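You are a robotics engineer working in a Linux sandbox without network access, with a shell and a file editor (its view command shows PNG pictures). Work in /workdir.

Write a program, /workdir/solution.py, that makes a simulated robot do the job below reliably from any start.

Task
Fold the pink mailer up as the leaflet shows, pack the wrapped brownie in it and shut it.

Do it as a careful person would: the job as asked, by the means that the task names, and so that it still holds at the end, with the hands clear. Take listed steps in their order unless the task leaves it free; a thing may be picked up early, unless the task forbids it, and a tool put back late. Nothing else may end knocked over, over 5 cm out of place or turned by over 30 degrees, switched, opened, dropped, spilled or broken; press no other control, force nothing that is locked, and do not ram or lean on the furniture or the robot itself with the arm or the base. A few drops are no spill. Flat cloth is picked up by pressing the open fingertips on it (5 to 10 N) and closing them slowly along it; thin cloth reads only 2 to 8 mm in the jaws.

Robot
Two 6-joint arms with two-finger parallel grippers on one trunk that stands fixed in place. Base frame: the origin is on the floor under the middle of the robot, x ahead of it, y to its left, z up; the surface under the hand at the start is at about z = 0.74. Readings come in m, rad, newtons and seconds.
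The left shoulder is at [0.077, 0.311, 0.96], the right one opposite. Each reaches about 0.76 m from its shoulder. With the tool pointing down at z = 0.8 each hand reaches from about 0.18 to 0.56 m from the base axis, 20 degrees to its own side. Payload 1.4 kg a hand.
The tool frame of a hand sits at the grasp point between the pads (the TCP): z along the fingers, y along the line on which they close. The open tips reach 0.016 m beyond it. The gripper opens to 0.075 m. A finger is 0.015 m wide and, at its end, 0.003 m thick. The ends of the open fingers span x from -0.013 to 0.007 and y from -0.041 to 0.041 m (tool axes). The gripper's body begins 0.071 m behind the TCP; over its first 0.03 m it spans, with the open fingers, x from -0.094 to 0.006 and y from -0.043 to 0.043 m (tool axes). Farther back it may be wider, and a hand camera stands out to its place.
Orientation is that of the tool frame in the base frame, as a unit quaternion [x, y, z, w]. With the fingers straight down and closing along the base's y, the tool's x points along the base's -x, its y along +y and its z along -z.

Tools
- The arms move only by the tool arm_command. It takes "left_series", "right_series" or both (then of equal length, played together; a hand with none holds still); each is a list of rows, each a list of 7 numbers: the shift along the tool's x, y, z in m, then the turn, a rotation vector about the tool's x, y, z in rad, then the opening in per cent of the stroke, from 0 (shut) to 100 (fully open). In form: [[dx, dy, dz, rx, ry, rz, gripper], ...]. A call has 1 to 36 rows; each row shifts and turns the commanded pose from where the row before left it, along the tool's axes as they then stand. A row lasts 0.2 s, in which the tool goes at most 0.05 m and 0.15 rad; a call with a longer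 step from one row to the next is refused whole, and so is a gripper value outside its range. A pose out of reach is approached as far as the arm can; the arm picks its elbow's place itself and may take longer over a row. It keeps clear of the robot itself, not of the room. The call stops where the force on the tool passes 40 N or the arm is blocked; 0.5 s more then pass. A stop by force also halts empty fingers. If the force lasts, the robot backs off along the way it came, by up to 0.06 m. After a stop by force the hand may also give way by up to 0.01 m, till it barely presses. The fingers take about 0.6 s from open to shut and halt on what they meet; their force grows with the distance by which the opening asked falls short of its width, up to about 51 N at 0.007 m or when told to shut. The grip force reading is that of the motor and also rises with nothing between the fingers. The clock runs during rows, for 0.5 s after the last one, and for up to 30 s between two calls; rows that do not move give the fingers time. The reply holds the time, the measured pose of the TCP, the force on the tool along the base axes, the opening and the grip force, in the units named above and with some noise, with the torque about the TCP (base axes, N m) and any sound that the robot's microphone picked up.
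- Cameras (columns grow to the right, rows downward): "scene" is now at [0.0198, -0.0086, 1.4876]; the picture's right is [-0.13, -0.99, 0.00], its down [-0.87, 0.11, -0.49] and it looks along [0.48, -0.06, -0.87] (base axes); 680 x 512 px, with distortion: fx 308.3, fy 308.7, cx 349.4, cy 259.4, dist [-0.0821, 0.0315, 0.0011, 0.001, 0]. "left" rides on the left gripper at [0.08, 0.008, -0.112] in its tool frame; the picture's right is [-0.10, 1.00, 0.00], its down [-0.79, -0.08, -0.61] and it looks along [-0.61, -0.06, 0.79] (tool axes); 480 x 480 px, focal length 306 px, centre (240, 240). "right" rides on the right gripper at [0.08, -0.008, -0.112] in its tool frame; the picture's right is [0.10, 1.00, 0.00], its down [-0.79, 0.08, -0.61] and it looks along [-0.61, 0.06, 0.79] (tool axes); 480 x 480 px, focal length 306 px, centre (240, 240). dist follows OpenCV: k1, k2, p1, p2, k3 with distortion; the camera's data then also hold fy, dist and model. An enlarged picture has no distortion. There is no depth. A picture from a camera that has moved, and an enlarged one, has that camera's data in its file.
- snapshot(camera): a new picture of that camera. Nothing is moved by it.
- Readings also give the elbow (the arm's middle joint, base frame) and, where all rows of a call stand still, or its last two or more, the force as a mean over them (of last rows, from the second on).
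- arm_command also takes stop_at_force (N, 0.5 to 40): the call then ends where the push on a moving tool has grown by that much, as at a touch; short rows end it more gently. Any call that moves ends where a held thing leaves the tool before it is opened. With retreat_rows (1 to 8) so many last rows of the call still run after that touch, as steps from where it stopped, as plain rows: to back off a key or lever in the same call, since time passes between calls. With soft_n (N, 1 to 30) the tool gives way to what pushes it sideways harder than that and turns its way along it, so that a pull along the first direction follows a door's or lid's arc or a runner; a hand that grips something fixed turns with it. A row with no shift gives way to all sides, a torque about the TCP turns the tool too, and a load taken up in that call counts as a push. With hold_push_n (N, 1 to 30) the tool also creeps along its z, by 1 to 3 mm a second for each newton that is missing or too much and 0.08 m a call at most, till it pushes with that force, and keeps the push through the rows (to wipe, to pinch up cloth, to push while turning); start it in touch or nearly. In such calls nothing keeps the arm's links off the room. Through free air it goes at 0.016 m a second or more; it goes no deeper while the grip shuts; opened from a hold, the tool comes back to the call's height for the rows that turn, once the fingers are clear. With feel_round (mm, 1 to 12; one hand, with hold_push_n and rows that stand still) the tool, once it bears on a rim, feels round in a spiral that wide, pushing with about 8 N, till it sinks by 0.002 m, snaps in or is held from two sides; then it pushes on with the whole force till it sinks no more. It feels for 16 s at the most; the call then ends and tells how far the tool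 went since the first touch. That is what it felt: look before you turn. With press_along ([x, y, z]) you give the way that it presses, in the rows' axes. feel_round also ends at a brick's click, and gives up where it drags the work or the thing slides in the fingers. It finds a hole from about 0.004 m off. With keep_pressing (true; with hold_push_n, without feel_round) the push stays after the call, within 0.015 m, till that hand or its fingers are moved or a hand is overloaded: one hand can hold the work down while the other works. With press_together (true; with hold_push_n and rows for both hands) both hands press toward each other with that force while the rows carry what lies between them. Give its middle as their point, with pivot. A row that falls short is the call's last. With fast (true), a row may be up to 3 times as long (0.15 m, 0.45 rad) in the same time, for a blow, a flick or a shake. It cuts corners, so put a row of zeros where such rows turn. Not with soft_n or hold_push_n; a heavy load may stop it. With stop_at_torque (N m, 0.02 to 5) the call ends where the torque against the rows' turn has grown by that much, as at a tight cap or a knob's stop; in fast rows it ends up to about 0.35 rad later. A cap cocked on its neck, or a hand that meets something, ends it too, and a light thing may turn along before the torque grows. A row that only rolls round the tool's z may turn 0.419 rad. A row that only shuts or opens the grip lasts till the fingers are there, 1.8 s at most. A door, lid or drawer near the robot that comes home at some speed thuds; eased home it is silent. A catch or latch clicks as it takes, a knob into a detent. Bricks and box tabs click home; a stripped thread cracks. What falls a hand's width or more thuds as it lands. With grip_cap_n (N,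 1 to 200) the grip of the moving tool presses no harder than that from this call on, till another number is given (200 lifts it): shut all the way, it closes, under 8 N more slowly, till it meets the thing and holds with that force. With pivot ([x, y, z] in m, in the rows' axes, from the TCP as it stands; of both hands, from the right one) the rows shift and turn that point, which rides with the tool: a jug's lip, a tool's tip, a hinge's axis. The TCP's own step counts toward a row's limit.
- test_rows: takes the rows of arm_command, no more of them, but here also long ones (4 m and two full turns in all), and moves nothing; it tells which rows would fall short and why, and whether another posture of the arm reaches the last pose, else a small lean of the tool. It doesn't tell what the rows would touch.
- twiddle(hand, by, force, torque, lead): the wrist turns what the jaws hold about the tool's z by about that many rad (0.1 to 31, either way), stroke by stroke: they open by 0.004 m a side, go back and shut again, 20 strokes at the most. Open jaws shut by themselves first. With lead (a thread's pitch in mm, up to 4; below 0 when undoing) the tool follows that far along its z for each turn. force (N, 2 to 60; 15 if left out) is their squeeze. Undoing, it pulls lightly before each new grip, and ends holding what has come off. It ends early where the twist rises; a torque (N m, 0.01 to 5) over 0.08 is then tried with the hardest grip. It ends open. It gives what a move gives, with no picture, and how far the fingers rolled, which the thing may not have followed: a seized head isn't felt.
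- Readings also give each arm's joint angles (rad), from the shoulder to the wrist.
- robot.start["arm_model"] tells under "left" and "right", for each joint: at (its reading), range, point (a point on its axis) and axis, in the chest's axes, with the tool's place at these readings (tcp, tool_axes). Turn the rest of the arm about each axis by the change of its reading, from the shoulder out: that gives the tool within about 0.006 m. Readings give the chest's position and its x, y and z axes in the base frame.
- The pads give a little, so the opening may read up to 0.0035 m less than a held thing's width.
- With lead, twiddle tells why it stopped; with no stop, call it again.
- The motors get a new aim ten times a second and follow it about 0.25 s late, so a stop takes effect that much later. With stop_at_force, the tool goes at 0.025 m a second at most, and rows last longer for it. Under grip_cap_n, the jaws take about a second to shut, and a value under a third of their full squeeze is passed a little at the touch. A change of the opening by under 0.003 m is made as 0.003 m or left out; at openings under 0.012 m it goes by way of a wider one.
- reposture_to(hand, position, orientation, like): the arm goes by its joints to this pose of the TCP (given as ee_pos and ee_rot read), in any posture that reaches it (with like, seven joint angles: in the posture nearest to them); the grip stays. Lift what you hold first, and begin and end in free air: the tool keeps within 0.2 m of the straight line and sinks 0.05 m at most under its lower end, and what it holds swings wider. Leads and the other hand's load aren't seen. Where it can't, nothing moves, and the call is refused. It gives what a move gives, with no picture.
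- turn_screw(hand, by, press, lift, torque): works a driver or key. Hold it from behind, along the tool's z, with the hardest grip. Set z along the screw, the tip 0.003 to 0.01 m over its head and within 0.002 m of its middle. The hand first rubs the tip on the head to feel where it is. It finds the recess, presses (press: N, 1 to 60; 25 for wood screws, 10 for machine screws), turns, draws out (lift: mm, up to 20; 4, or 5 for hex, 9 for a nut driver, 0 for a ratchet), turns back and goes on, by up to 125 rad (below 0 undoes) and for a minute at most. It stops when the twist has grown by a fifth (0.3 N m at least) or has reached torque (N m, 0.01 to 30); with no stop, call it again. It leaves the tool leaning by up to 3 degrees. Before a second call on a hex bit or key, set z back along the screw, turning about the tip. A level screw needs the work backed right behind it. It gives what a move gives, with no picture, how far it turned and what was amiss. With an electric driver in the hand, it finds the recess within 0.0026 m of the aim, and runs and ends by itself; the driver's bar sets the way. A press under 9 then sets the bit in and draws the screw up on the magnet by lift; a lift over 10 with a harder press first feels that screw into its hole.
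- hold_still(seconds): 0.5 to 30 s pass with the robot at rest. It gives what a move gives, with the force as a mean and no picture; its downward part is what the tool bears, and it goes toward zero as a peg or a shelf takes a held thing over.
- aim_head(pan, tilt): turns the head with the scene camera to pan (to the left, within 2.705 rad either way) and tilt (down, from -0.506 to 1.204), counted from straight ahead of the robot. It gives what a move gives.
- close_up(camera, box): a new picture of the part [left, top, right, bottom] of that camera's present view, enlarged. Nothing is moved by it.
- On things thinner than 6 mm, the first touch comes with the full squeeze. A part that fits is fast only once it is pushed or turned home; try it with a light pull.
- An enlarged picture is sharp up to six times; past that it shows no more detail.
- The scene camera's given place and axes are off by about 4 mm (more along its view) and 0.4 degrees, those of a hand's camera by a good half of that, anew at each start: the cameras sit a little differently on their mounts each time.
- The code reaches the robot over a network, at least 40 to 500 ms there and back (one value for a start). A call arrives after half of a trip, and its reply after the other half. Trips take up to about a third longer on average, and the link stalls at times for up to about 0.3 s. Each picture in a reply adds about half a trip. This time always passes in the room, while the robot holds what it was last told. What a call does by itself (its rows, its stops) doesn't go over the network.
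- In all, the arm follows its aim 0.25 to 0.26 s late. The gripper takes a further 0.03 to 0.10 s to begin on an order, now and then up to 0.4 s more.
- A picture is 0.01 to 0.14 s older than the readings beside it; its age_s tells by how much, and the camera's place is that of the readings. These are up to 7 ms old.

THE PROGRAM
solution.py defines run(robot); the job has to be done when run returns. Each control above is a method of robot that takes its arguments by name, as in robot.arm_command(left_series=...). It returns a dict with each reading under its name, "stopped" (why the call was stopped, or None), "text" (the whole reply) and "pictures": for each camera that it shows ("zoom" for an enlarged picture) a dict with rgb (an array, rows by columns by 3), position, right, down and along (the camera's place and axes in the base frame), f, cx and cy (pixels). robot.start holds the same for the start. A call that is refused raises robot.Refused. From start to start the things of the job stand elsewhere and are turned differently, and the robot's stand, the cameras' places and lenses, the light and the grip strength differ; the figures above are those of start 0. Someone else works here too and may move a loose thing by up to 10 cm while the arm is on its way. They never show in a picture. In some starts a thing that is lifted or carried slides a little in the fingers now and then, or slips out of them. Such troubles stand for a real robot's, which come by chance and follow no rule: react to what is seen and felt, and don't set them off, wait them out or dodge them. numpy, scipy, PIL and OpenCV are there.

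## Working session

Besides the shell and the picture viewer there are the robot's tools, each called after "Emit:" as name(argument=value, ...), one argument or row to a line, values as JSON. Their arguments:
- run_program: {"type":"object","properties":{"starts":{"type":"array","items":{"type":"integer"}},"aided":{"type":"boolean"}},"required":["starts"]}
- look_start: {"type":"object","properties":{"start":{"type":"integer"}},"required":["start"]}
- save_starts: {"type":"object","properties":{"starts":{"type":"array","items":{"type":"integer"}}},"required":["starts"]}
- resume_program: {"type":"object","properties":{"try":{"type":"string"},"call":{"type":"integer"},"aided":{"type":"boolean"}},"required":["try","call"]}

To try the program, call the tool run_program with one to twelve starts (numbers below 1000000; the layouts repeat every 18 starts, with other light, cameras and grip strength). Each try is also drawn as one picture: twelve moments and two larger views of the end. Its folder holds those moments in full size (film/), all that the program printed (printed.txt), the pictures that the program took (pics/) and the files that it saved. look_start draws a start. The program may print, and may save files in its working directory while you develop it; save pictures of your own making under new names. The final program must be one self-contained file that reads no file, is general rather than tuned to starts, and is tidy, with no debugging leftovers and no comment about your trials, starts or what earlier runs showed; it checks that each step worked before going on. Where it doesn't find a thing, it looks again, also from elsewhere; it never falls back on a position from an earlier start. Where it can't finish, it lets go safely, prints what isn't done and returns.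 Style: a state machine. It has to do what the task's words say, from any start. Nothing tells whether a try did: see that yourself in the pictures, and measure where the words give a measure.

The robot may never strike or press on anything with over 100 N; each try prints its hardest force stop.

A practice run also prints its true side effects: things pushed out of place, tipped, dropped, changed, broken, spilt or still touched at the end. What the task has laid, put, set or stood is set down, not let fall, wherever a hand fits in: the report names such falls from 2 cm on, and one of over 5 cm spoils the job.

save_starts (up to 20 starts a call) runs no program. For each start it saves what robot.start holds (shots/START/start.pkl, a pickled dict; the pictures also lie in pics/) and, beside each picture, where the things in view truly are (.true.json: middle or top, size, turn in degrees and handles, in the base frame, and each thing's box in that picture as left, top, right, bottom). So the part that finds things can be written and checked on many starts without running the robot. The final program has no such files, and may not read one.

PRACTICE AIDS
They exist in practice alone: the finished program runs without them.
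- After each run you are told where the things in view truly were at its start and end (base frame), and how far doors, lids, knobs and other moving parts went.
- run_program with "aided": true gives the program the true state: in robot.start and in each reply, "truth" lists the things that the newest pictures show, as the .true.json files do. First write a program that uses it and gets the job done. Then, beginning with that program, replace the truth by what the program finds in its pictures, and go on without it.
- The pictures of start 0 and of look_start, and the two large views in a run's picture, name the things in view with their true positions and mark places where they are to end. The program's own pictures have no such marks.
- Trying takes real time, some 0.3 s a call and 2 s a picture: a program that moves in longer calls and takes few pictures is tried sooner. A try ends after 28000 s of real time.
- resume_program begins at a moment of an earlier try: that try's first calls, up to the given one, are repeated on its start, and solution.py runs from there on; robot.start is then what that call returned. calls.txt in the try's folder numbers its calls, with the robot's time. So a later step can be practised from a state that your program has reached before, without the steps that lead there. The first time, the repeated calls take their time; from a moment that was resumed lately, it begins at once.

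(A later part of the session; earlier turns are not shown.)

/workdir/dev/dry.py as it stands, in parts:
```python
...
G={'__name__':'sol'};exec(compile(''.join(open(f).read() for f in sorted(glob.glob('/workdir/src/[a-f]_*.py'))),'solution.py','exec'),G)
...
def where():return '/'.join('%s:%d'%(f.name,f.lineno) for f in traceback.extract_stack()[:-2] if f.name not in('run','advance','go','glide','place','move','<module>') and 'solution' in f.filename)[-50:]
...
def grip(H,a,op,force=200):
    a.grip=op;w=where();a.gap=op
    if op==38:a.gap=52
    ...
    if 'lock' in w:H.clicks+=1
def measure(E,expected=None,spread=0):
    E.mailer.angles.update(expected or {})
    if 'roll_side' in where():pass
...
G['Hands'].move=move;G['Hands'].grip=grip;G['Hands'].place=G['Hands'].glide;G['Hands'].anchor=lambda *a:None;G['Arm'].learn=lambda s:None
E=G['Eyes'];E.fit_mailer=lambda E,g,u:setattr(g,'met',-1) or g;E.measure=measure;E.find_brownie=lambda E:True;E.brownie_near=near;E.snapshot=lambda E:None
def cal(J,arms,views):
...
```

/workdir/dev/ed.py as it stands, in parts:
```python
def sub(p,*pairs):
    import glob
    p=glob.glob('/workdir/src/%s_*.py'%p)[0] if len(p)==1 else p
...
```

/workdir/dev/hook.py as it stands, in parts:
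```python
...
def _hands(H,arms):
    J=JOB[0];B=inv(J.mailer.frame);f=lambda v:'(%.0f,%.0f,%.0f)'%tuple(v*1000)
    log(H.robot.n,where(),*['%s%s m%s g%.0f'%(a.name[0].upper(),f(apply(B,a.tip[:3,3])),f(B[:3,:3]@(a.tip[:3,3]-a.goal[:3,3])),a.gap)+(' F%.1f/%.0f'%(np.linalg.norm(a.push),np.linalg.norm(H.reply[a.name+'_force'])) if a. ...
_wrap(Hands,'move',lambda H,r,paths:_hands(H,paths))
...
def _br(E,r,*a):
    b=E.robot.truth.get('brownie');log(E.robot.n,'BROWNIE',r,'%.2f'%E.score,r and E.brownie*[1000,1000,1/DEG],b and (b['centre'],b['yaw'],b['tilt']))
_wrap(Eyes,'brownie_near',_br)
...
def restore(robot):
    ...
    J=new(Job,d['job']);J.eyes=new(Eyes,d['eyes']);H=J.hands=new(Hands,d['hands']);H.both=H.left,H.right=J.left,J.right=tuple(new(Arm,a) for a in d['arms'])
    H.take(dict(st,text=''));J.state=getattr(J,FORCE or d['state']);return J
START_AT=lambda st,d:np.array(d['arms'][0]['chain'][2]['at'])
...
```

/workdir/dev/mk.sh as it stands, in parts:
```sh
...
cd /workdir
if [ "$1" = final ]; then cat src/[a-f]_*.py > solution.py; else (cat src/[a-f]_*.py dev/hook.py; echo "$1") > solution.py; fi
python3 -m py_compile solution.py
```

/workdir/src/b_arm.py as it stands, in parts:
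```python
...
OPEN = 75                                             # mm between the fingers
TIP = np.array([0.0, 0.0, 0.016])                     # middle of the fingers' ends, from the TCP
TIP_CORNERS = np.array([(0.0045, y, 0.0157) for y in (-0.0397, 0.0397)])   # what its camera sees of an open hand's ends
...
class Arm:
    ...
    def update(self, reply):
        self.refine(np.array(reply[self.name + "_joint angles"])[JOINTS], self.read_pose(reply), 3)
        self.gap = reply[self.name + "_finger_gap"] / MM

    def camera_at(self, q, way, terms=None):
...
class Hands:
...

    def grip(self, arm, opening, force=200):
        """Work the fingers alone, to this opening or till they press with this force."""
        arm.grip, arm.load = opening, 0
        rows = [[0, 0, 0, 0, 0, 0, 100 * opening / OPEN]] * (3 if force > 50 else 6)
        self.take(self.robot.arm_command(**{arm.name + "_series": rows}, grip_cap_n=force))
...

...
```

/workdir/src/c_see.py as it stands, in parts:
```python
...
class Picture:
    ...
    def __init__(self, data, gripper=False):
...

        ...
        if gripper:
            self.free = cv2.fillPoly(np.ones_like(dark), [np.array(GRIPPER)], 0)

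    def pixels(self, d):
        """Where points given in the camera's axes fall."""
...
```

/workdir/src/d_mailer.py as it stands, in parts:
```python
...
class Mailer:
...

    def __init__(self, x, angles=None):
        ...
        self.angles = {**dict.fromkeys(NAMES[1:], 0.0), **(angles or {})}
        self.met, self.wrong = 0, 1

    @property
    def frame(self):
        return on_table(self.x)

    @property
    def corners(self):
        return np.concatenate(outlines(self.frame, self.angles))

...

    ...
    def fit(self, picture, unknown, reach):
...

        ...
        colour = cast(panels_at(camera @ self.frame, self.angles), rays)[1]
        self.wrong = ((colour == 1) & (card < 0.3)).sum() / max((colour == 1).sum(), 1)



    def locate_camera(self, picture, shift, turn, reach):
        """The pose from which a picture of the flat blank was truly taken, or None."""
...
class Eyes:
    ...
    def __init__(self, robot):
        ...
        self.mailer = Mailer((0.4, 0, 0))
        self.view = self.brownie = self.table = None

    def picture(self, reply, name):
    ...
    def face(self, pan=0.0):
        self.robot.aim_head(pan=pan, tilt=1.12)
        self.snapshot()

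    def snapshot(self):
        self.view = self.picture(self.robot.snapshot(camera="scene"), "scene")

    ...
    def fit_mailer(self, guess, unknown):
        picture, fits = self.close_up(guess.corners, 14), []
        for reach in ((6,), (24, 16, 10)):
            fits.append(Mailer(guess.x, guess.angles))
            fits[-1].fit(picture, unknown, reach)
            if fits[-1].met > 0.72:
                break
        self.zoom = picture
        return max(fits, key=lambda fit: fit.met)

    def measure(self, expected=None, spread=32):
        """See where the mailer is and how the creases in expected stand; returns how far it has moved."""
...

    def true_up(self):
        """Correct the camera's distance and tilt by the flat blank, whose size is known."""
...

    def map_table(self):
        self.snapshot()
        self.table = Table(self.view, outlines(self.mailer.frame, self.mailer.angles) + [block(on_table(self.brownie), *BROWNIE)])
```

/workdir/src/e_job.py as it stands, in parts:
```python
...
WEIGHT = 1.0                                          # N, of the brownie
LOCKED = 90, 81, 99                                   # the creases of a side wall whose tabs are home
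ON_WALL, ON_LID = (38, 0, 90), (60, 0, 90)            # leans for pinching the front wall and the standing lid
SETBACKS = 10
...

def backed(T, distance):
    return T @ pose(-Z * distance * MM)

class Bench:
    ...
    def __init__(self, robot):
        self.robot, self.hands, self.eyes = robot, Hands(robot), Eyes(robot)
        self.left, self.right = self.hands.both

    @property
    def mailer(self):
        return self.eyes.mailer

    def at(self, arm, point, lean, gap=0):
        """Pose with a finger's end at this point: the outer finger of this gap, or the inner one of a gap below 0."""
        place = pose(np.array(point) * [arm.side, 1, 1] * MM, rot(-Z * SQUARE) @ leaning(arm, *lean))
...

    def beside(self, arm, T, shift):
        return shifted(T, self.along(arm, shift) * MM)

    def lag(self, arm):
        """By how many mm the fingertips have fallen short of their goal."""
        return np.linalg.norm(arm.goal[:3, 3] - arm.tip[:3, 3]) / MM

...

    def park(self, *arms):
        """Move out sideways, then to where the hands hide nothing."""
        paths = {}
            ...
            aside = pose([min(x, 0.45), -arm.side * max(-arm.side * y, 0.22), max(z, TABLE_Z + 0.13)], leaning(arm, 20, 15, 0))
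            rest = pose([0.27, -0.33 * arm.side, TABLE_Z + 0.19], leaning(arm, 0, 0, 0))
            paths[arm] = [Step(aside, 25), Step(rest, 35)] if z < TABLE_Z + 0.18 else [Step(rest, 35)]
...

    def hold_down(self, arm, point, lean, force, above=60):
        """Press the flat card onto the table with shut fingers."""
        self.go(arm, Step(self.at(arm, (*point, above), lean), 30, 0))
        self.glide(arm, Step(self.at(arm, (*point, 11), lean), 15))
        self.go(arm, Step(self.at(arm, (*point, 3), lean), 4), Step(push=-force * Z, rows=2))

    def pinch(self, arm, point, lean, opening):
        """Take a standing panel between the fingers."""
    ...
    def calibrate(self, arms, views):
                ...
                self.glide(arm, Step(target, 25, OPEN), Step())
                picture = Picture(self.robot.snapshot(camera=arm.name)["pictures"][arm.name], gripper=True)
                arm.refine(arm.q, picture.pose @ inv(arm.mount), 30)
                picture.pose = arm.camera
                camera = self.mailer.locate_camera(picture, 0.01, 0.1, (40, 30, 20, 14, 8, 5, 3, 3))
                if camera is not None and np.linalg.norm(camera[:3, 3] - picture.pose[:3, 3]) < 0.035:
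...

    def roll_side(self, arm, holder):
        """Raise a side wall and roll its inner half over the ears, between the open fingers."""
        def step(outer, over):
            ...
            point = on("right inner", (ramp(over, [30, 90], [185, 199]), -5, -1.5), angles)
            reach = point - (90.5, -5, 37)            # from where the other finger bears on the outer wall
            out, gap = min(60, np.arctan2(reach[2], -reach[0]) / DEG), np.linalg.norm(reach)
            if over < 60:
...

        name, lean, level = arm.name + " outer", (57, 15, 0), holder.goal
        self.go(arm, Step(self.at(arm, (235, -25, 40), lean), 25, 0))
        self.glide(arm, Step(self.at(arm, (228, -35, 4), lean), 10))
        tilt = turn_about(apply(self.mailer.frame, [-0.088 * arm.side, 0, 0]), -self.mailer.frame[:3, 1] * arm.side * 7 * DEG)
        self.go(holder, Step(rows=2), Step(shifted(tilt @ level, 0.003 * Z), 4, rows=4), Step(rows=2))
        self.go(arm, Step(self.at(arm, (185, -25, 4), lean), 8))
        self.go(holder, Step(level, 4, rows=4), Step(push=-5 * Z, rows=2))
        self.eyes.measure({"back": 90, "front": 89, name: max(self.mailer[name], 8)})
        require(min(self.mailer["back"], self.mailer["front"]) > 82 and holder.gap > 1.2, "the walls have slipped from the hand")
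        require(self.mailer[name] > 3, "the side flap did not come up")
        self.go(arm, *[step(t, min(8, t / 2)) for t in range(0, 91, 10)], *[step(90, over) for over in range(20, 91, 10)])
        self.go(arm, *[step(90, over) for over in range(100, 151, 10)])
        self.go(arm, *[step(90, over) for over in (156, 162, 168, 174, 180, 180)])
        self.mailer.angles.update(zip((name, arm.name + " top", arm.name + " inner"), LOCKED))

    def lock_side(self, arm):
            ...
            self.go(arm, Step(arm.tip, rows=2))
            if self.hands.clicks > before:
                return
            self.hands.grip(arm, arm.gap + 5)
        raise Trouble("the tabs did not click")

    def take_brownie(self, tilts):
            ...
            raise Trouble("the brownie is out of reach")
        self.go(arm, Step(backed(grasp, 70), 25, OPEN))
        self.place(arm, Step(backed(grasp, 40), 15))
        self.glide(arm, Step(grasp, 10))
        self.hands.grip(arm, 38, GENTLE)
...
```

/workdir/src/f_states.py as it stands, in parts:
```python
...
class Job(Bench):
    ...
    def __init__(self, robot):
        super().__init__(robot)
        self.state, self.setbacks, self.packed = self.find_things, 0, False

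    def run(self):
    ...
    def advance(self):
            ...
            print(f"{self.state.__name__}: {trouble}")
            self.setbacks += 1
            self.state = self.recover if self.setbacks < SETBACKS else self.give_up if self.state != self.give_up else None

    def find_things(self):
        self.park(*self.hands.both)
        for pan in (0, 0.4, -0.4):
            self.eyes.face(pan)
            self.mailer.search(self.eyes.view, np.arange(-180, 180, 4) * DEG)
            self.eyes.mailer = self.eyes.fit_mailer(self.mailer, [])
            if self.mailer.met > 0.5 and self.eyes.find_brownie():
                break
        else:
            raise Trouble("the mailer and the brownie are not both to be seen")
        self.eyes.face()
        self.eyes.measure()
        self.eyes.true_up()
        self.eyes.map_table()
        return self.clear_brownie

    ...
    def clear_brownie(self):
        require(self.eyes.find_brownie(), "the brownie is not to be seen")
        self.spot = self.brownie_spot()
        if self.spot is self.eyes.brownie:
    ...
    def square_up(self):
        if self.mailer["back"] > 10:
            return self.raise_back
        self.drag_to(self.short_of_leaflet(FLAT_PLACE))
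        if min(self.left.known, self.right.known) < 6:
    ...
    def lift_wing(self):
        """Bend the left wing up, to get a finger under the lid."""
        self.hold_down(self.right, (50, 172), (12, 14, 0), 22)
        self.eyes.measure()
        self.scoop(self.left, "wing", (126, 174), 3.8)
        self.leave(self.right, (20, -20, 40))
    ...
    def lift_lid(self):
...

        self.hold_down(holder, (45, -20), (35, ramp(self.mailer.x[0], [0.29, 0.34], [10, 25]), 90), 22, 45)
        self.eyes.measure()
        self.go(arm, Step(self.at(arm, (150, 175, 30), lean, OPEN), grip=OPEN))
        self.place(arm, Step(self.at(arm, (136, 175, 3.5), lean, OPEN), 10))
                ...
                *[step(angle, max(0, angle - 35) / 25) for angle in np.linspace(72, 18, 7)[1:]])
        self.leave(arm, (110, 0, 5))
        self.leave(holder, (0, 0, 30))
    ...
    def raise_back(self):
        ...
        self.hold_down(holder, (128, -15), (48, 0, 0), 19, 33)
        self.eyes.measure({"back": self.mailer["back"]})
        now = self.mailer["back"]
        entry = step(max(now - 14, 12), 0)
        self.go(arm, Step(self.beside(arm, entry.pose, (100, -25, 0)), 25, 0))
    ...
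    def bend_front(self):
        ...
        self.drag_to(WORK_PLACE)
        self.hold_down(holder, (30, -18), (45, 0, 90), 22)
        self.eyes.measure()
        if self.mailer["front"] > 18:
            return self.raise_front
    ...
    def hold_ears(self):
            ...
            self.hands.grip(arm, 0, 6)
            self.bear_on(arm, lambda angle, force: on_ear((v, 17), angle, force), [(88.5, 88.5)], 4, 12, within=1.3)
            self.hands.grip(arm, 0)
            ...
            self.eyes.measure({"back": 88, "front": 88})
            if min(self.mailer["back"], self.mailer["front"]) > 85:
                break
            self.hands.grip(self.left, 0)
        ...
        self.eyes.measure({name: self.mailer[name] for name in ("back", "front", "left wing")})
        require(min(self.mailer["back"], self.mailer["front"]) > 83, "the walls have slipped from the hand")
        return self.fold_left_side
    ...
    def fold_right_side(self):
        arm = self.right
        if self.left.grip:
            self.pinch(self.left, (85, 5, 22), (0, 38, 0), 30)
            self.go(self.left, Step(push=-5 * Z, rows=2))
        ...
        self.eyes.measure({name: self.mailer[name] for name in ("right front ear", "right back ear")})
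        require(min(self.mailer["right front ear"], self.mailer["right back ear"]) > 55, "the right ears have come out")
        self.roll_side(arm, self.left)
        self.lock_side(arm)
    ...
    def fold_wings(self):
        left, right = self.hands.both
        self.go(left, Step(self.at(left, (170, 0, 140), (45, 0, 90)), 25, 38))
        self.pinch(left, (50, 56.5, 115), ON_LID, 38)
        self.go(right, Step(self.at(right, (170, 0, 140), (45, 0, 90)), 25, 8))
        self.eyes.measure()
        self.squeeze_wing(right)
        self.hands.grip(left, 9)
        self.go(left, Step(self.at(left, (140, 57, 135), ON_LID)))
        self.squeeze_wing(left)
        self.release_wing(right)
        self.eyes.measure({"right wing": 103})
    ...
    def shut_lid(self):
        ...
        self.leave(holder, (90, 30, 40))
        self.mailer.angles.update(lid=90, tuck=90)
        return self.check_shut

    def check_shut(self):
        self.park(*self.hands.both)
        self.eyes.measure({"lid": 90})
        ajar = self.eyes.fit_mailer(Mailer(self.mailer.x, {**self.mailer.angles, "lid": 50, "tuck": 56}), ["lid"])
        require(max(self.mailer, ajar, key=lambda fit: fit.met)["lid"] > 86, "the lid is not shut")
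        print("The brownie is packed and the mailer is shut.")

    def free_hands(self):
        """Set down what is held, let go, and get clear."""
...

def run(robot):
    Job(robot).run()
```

```bash
cd /workdir
cat > /tmp/p.py <<'EOF'
exec(open('dev/ed.py').read())
sub('b',
'''        self.gap = reply[self.name + "_finger_gap"] / MM
''','''        self.gap, self.squeeze = reply[self.name + "_finger_gap"] / MM, reply[self.name + "_finger_force"]
''',
'''        arm.grip, arm.load = opening, 0
''','''        if force == FULL and opening == arm.grip == 0:      # just lifting the cap leaves a light hold as it is
            self.grip(arm, 0, 45)
        arm.grip, arm.load = opening, 0
''',
'def grip(self, arm, opening, force=200):','def grip(self, arm, opening, force=FULL):',
'''TIP = np.array(''','''FULL = 200                                            # the grip cap that is none
TIP = np.array(''')
sub('c','''            self.free = cv2.fillPoly(np.ones_like(dark), [np.array(GRIPPER)], 0)
''','''            self.free = cv2.fillPoly(np.ones_like(dark), [np.array(GRIPPER)], 0)
            self.level *= self.free
''')
sub('d',
'''        self.wrong = ((colour == 1) & (card < 0.3)).sum() / max((colour == 1).sum(), 1)



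''','''        self.wrong = (np.abs(colour - card) > 0.8).sum() / max((colour == 1).sum(), 1)

''',
'''        self.met, self.wrong = 0, 1
''','''        self.met, self.wrong = 0, 1                   # shares of its edges that a picture bore out, and of its area that it did not
''',
'''        self.view = self.brownie = self.table = None
''','''        self.pan = self.view = self.zoom = self.brownie = self.table = None
''',
'''        self.robot.aim_head(pan=pan, tilt=1.12)
        self.snapshot()

    def snapshot(self):
        self.view''','''        """Take a plain picture with the head turned so."""
        if pan != self.pan:
            self.robot.aim_head(pan=pan, tilt=1.12)
        self.pan, self.view''',
'''= self.picture(self.robot.snapshot(camera="scene"), "scene")''','''= pan, self.picture(self.robot.snapshot(camera="scene"), "scene")''',
'''        picture, fits = self.close_up(guess.corners, 14), []
''','''        self.zoom, fits = self.close_up(guess.corners, 14), []
''','''fits[-1].fit(picture, unknown, reach)''','''fits[-1].fit(self.zoom, unknown, reach)''','''        self.zoom = picture
''','')
s=open('src/d_mailer.py').read()
a=s.index("    def measure(self");b=s.index("    def true_up")
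s=s[:a]+'''    def find_mailer(self):
        """Look for the flat blank all over the table; tells whether it was found."""
        self.mailer.search(self.view, np.arange(-180, 180, 4) * DEG)
        self.mailer = self.fit_mailer(self.mailer, [])
        return self.mailer.met > 0.5

    def measure(self, *guesses):
        """See where the mailer is, and how the creases of the best of these guesses stand; returns how far it has moved."""
        before, guesses = self.mailer, guesses or [{}]
        fits = [self.fit_mailer(Mailer(before.x, {**before.angles, **guess}), list(guess)) for guess in guesses]
        if max(fit.met for fit in fits) < 0.5:
            self.face()
            for guess in guesses:
                moved = Mailer(before.x, {**before.angles, **guess})
                moved.search(self.view, before.x[2] + np.arange(-40, 41, 4) * DEG)
                fits.append(self.fit_mailer(moved, list(guess)))
        found = max(fits, key=lambda fit: fit.met - fit.wrong)
        require(found.met > 0.4, "the mailer cannot be made out")
        self.mailer = found
        return np.linalg.norm((found.x - before.x) * [1, 1, 0.1])

    def brownie_near(self, x, half=0.1):
        """Look closely for the brownie near x; tells whether it is there."""
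        picture = self.close_up(block(on_table(x), *[2 * half] * 2, 0), 0)
        _, x = match_brownie(picture, x, half, 0.002, np.arange(0, 180, 6) * DEG)
        score, x = match_brownie(picture, x, 0.09, 0.001, x[2] + np.arange(-4.5, 5, 1.5) * DEG)
        if score > 0.6:
            self.brownie = x
        return score > 0.6

    def find_brownie(self):
        """Look for it all over the table; tells whether it was found."""
        for _ in range(4):
            _, x = match_brownie(self.view, np.array([0.45, -0.05]), 0.5, 0.004, np.arange(0, 180, 10) * DEG)
            if self.brownie_near(x):
                return True
            cv2.circle(self.view.level, np.int32(self.view.project(np.r_[x[:2], TABLE_Z])).tolist(), 25, 0, -1)
        return False

'''+s[b:]
s=s.replace('''    def map_table(self):
        self.snapshot()''','''    def map_table(self):
        self.face()''')
open('src/d_mailer.py','w').write(s)

sub('e',
'''        self.left, self.right = self.hands.both

''','''        self.left, self.right = self.hands.both
        self.in_hand = None                           # the brownie's pose in the right hand

''',
'''    def beside(self, arm, T, shift):
        return shifted(T, self.along(arm, shift) * MM)
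''','''    def beside(self, arm, T, shift):
        """T, shifted in the mailer's axes, and swung to point as much more ahead as the wrist needs."""
        T = shifted(T, self.along(arm, shift) * MM)
        swung = (turn_about(T[:3, 3], -Z * arm.side * swing * DEG) @ T for swing in range(0, 31, 5))
        return next((S for S in swung if arm.solve(S) is not None), T)
''',
'''    def park(self, *arms):
''','''    def park(self, *arms, out=0.33):
''','''[0.27, -0.33 * arm.side, TABLE_Z + 0.19]''','''[0.27, -out * arm.side, TABLE_Z + 0.19]''',
'''    def hold_down(self, arm, point, lean, force, above=60):
        """Press the flat card onto the table with shut fingers."""
''','''    def look_for(self, what, find):
        """Look ahead, then with the head turned and the hands drawn aside, till find() has it."""
        for pan in (0, -0.35, 0.35, 0):
            self.eyes.face(pan)
            found = find()
            if pan:
                self.eyes.face()
            if found:
                return
            self.park(*self.hands.both, out=0.44 if pan <= 0 else 0.33)
        raise Trouble(f"the {what} is not to be seen")

    def hand_picture(self, arm):
        picture = Picture(self.robot.snapshot(camera=arm.name)["pictures"][arm.name], gripper=True)
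        arm.refine(arm.q, picture.pose @ inv(arm.mount), 30)
        picture.pose = arm.camera
        return picture

    def hold_down(self, arm, point, lean, force, above=60):
        """Press the flat card onto the table with shut fingers."""
''',
'''        self.go(arm, Step(self.at(arm, (*point, 3), lean), 4), Step(push=-force * Z, rows=2))
''','''        self.go(arm, Step(self.at(arm, (*point, 3), lean), 4), Step(push=-force * Z, rows=2))
        require(self.eyes.measure({"back": self.mailer["back"]}) < 0.018, "the mailer is not where it was")
''',
'''                picture = Picture(self.robot.snapshot(camera=arm.name)["pictures"][arm.name], gripper=True)
                arm.refine(arm.q, picture.pose @ inv(arm.mount), 30)
                picture.pose = arm.camera
''','''                picture = self.hand_picture(arm)
''',
'''        self.go(arm, Step(backed(grasp, 70), 25, OPEN))
        self.place(arm, Step(backed(grasp, 40), 15))
''','''        self.glide(arm, Step(backed(grasp, 70), 25, OPEN), Step())
        score, x = match_brownie(self.hand_picture(arm), self.eyes.brownie, 0.12, 0.002, self.eyes.brownie[2] + np.arange(-24, 25, 4) * DEG)
        log("HOVER", score, (x - self.eyes.brownie) * [1000, 1000, 1 / DEG])
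        self.place(arm, Step(backed(grasp, 40), 15))
''',
'''            reach = point - (90.5, -5, 37)            # from where the other finger bears on the outer wall
''','''            reach = point - on("right outer", (123.8, -5, -0.7), angles)      # from where the other finger bears
''',
'''        name, lean, level = arm.name + " outer", (57, 15, 0), holder.goal
        self.go(arm, Step(self.at(arm, (235, -25, 40), lean), 25, 0))
        self.glide(arm, Step(self.at(arm, (228, -35, 4), lean), 10))
        tilt = turn_about(apply(self.mailer.frame, [-0.088 * arm.side, 0, 0]), -self.mailer.frame[:3, 1] * arm.side * 7 * DEG)
        self.go(holder, Step(rows=2), Step(shifted(tilt @ level, 0.003 * Z), 4, rows=4), Step(rows=2))
        self.go(arm, Step(self.at(arm, (185, -25, 4), lean), 8))
        self.go(holder, Step(level, 4, rows=4), Step(push=-5 * Z, rows=2))
        self.eyes.measure({"back": 90, "front": 89, name: max(self.mailer[name], 8)})
        require(min(self.mailer["back"], self.mailer["front"]) > 82 and holder.gap > 1.2, "the walls have slipped from the hand")
        require(self.mailer[name] > 3, "the side flap did not come up")
        self.go(arm, *[step(t, min(8, t / 2)) for t in range(0, 91, 10)], *[step(90, over) for over in range(20, 91, 10)])
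        self.go(arm, *[step(90, over) for over in range(100, 151, 10)])
        self.go(arm, *[step(90, over) for over in (156, 162, 168, 174, 180, 180)])
        self.mailer.angles.update(zip((name, arm.name + " top", arm.name + " inner"), LOCKED))
''','''        outer, top, inner = (self.mailer[name] for name in side(arm, LOCKED))
        if outer < 20:
            outer = curl = 0
            self.get_under_side(arm, holder)
        else:
            outer, curl = outer - 12, max(top + inner - 15, 0)
            entry = step(outer, curl)
            self.go(arm, Step(backed(entry.pose, 70), 25, entry.grip))
            self.glide(arm, Step(entry.pose, 10))
        self.go(arm, *[step(t, max(curl, min(8, t / 2))) for t in np.linspace(outer, 90, 10)],
                *[step(90, over) for over in range(20, 91, 10) if over > curl])
        self.go(arm, *[step(90, max(over, curl)) for over in range(100, 151, 10)])
        require(self.lag(arm) < 22, "the side wall does not roll over")
        self.go(arm, *[step(90, over) for over in (156, 162, 168, 174, 180, 180)])
''',
'''    def roll_side(self, arm, holder):
''','''    def get_under_side(self, arm, holder):
        """Tilt the box with the holding hand, so that shut fingers get under the flat side flap."""
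        name, lean, level = arm.name + " outer", (57, 15, 0), holder.goal
        self.go(arm, Step(self.at(arm, (235, -25, 40), lean), 25, 0))
        self.glide(arm, Step(self.at(arm, (228, -35, 4), lean), 10))
        tilt = turn_about(apply(self.mailer.frame, [-0.088 * arm.side, 0, 0]), -self.mailer.frame[:3, 1] * arm.side * 7 * DEG)
        self.go(holder, Step(rows=2), Step(shifted(tilt @ level, 0.003 * Z), 4, rows=4), Step(rows=2))
        self.go(arm, Step(self.at(arm, (185, -25, 4), lean), 8))
        self.go(holder, Step(level, 4, rows=4), Step(push=-5 * Z, rows=2))
        self.eyes.measure({"back": 90, "front": 89, name: max(self.mailer[name], 8)})
        require(self.walls_up and holder.gap > 1.2, "the walls have slipped from the hand")
        require(self.mailer[name] > 3, "the side flap did not come up")

    def roll_side(self, arm, holder):
''',
'''    def at(self, arm, point, lean, gap=0):
''','''    @property
    def walls_up(self):
        return min(self.mailer["back"], self.mailer["front"]) > 82.5

    def at(self, arm, point, lean, gap=0):
''',
'''            if self.hands.clicks > before:
                return
''','''            if self.hands.clicks > before:
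                self.mailer.angles.update(side(arm, LOCKED))
                return
''',
'''LOCKED = 90, 81, 99                                   # the creases of a side wall whose tabs are home
''','''LOCKED, CURLED, RAISED, FLAT = (90, 81, 99), (48, 50, 48), (45, 8, 8), (0, 0, 0)      # the three creases of a side wall
SHUT, AJAR = {"lid": 90, "tuck": 90}, {"lid": 50, "tuck": 56}
''',
'''def backed(T, distance):
''','''def side(arm, angles):
    return {f"{arm.name} {crease}": angle for crease, angle in zip(("outer", "top", "inner"), angles)}


def backed(T, distance):
''')

sub('f',
'''        self.state, self.setbacks, self.packed = self.find_things, 0, False
''','''        self.state, self.failed, self.setbacks = self.find_things, None, 0
        self.spot = None                              # where the brownie waits
        self.packed = False
''',
'''            self.setbacks += 1
            self.state = self.recover if self.setbacks < SETBACKS else self.give_up if self.state != self.give_up else None
''','''            self.failed, self.setbacks = self.state.__name__, self.setbacks + 1
            self.state = self.recover if self.setbacks < SETBACKS else self.give_up if self.setbacks < SETBACKS + 2 else None
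''',
'''        for pan in (0, 0.4, -0.4):
            self.eyes.face(pan)
            self.mailer.search(self.eyes.view, np.arange(-180, 180, 4) * DEG)
            self.eyes.mailer = self.eyes.fit_mailer(self.mailer, [])
            if self.mailer.met > 0.5 and self.eyes.find_brownie():
                break
        else:
            raise Trouble("the mailer and the brownie are not both to be seen")
        self.eyes.face()
        self.eyes.measure()
        self.eyes.true_up()
        self.eyes.map_table()
''','''        self.look_for("mailer", self.eyes.find_mailer)
        self.eyes.measure()
        self.eyes.true_up()
        self.look_for("brownie", self.eyes.find_brownie)
        self.eyes.map_table()
''',
'''        require(self.eyes.find_brownie(), "the brownie is not to be seen")
        self.spot''','''        self.look_for("brownie", self.eyes.find_brownie)
        self.spot''',
'''        require(self.eyes.find_brownie(), "the brownie is not to be seen")
        if not''','''        self.look_for("brownie", self.eyes.find_brownie)
        if not''',
'''        if self.mailer["back"] > 10:
            return self.raise_back
        self.drag_to(''','''        if self.mailer["back"] > 22:
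            return self.raise_back if self.mailer["back"] < 60 else self.bend_front
        self.drag_to(''',
'''        self.hold_down(self.right, (50, 172), (12, 14, 0), 22)
        self.eyes.measure()
''','''        if self.mailer["left wing"] > 9:
            return self.lift_lid
        self.hold_down(self.right, (50, 172), (12, 14, 0), 22)
''',
''', 90), 22, 45)
        self.eyes.measure()
''',''', 90), 22, 45)
''',
'self.leave(arm, (110, 0, 5))','self.leave(arm, (100, -20, 5))',
'''19, 33)
        self.eyes.measure({"back": self.mailer["back"]})
''','''19, 33)
''',
'''(45, 0, 90), 22)
        self.eyes.measure()
''','''(45, 0, 90), 22)
''',
'''[(88.5, 88.5)], 4, 12, within=1.3)''','''[(88, 88)], 2.5, 12, within=1.3)''',
'''            if min(self.mailer["back"], self.mailer["front"]) > 85:
''','''            if min(self.mailer["back"], self.mailer["front"]) > 85 and arm.squeeze > 20:
''',
'''        require(min(self.mailer["back"], self.mailer["front"]) > 83, "the walls''','''        require(self.walls_up, "the walls''',
'''        if self.left.grip:
''','''        if self.left.grip or self.left.gap < 5:
''',
'''        require(min(self.mailer["right front ear"], self.mailer["right back ear"]) > 55, "the right ears have come out")
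''','''        if self.mailer["right outer"] < 20:
            self.fold_ears(arm)
''',
'''        self.go(left, Step(self.at(left, (170, 0, 140), (45, 0, 90)), 25, 38))
        self.pinch(left, (50, 56.5, 115), ON_LID, 38)
''','''        flat = self.mailer["left wing"] < 45
        self.go(left, Step(self.at(left, (170, 0, 140), (45, 0, 90)), 25, 38))
        if flat:
            self.pinch(left, (50, 56.5, 115), ON_LID, 38)
        else:
            self.squeeze_wing(left)
''',
'''        self.hands.grip(left, 9)
        self.go(left, Step(self.at(left, (140, 57, 135), ON_LID)))
        self.squeeze_wing(left)
''','''        if flat:
            self.hands.grip(left, 9)
            self.go(left, Step(self.at(left, (140, 57, 135), ON_LID)))
            self.squeeze_wing(left)
''',
'''        self.mailer.angles.update(lid=90, tuck=90)
''','',
'''        self.eyes.measure({"lid": 90})
        ajar = self.eyes.fit_mailer(Mailer(self.mailer.x, {**self.mailer.angles, "lid": 50, "tuck": 56}), ["lid"])
        require(max(self.mailer, ajar, key=lambda fit: fit.met)["lid"] > 86, "the lid is not shut")
''','''        self.eyes.measure(SHUT, AJAR)
        require(self.mailer["lid"] > 86, "the lid is not shut")
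''')
s=open('src/f_states.py').read()
a=s.index("    def free_hands");b=s.index("def run(robot)")
s=s[:a]+'''    def free_hands(self, *arms):
        """Set down what is held, let go, and get clear."""
        for arm in self.hands.both:
            arm.goal, arm.push = arm.tip, np.zeros(3)
        if self.holds_brownie:
            self.set_brownie(self.spot, max(0.012, self.right.goal[2, 3] - TABLE_Z))
        for arm in arms:
            if arm.goal[2, 3] < TABLE_Z + 0.25 and abs(arm.goal[1, 3] - self.mailer.x[1]) < 0.27:
                self.let_go(arm, min(arm.gap + 16, OPEN) if arm.gap > 1.2 else 0, 80)
            self.park(arm)

    def recover(self):
        """Let go, see how far the job has got, and take it up from there."""
        def sides(arm, **others):
            return [{**side(arm, shape), **others} for shape in (FLAT, RAISED, CURLED, LOCKED)]

        def standing(*names):
            return {name: self.mailer[name] for name in names}

        left, right = self.hands.both
        if self.failed == "fold_left_side" and self.mailer["left outer"] < 85 and 1.2 < right.gap < 5:
            self.free_hands(left)
            self.go(right, Step(push=-4 * Z, rows=2))
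            self.eyes.measure(*sides(left, front=88, back=88))
            require(self.walls_up and self.mailer["left outer"] < 80, "the side cannot be rolled again as it is")
            return self.fold_left_side
        self.free_hands(left, right)
        if self.eyes.table is None:
            return self.find_things
        if self.packed:
            wings = {name: min(self.mailer[name], 103) for name in ("left wing", "right wing")}
            self.eyes.measure({**wings, "lid": 0, "tuck": min(self.mailer["tuck"], 56)}, SHUT, AJAR)
            return self.check_shut if self.mailer["lid"] > 86 else self.reopen_lid if self.mailer["lid"] > 8 else self.fold_wings
        if self.mailer["left outer"] > 85:
            self.eyes.measure(*sides(right))
            return self.pack if self.mailer["right outer"] > 80 else self.fold_right_side
        walls = {"back": min(self.mailer["back"], 80), "front": min(self.mailer["front"], 50), **standing("left wing")}
        self.eyes.measure(*(sides(left, **walls) if self.walls_up else [walls, {**walls, "back": 80}]))
        if self.mailer["left outer"] > 80:
            return self.fold_right_side
        self.eyes.measure(standing(*(name for name in NAMES if "ear" in name)))
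        return self.clear_brownie

    def reopen_lid(self):
        raise Trouble("the lid is ajar")

    def give_up(self):
        undone = ["fold the mailer up"] * (self.mailer["right outer"] < 80) + ["pack the brownie"] * (not self.packed) + ["shut the mailer"]
        print("Not done: " + ", ".join(undone) + ".")
        self.free_hands(*self.hands.both)


'''+s[b:]
open('src/f_states.py','w').write(s)
sub('dev/hook.py',"'%.2f'%E.score,","","m%s g%.0f'%(a.name[0].upper(),f(apply(B,a.tip[:3,3])),f(B[:3,:3]@(a.tip[:3,3]-a.goal[:3,3])),a.gap)","m%s g%.0f%s'%(a.name[0].upper(),f(apply(B,a.tip[:3,3])),f(B[:3,:3]@(a.tip[:3,3]-a.goal[:3,3])),a.gap,':%.0f'%a.squeeze if a.gap>1.2 and a.squeeze>2 else '')",
"    H.take(dict(st,text=''));","    J.__dict__.setdefault('failed',None);J.eyes.__dict__.setdefault('pan',0)\n    H.take(dict(st,text=''));")
s=open('dev/dry.py').read()
s=s.replace("def measure(E,expected=None,spread=0):\n    E.mailer.angles.update(expected or {})","def measure(E,expected=None,*o):\n    E.mailer.angles.update(expected or {})").replace("E.snapshot=lambda E:None","E.face=lambda E,p=0:None;G['log']=lambda *a:None;G['Bench'].hand_picture=lambda *a:None;G['match_brownie']=lambda p,x,*a:(1,x)").replace("a.grip=op;w=where();","a.squeeze=50;a.grip=op;w=where();")
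open('dev/dry.py','w').write(s)
EOF
python3 /tmp/p.py && dev/mk.sh 'MAXSET=3' && OMP_NUM_THREADS=1 python3 dev/dry.py 1 4 -f 2>&1 | tail -12
```

```text
start 1 [0.492, 0.169, 0.741] -133.0 [0.389, -0.106, 0.754] 154.0
   clear_brownie [1, 8] [ 492.  169. -133.] [ 389. -106.  154.]
   clear_brownie [9, 88] [ 492.  169. -133.] [ 520. -210.  -90.]
   square_up [18, 209] [330.   0. -90.] [ 520. -210.  -90.]
The brownie is packed and the mailer is shut.
start 4 [0.286, 0.053, 0.741] -108.0 [0.37, -0.178, 0.754] 26.0
   clear_brownie [1, 7] [ 286.   53. -108.] [ 370. -178.   26.]
   clear_brownie [9, 85] [ 286.   53. -108.] [ 550. -210.  -90.]
   square_up [14, 144] [330.   0. -90.] [ 550. -210.  -90.]
The brownie is packed and the mailer is shut.
```

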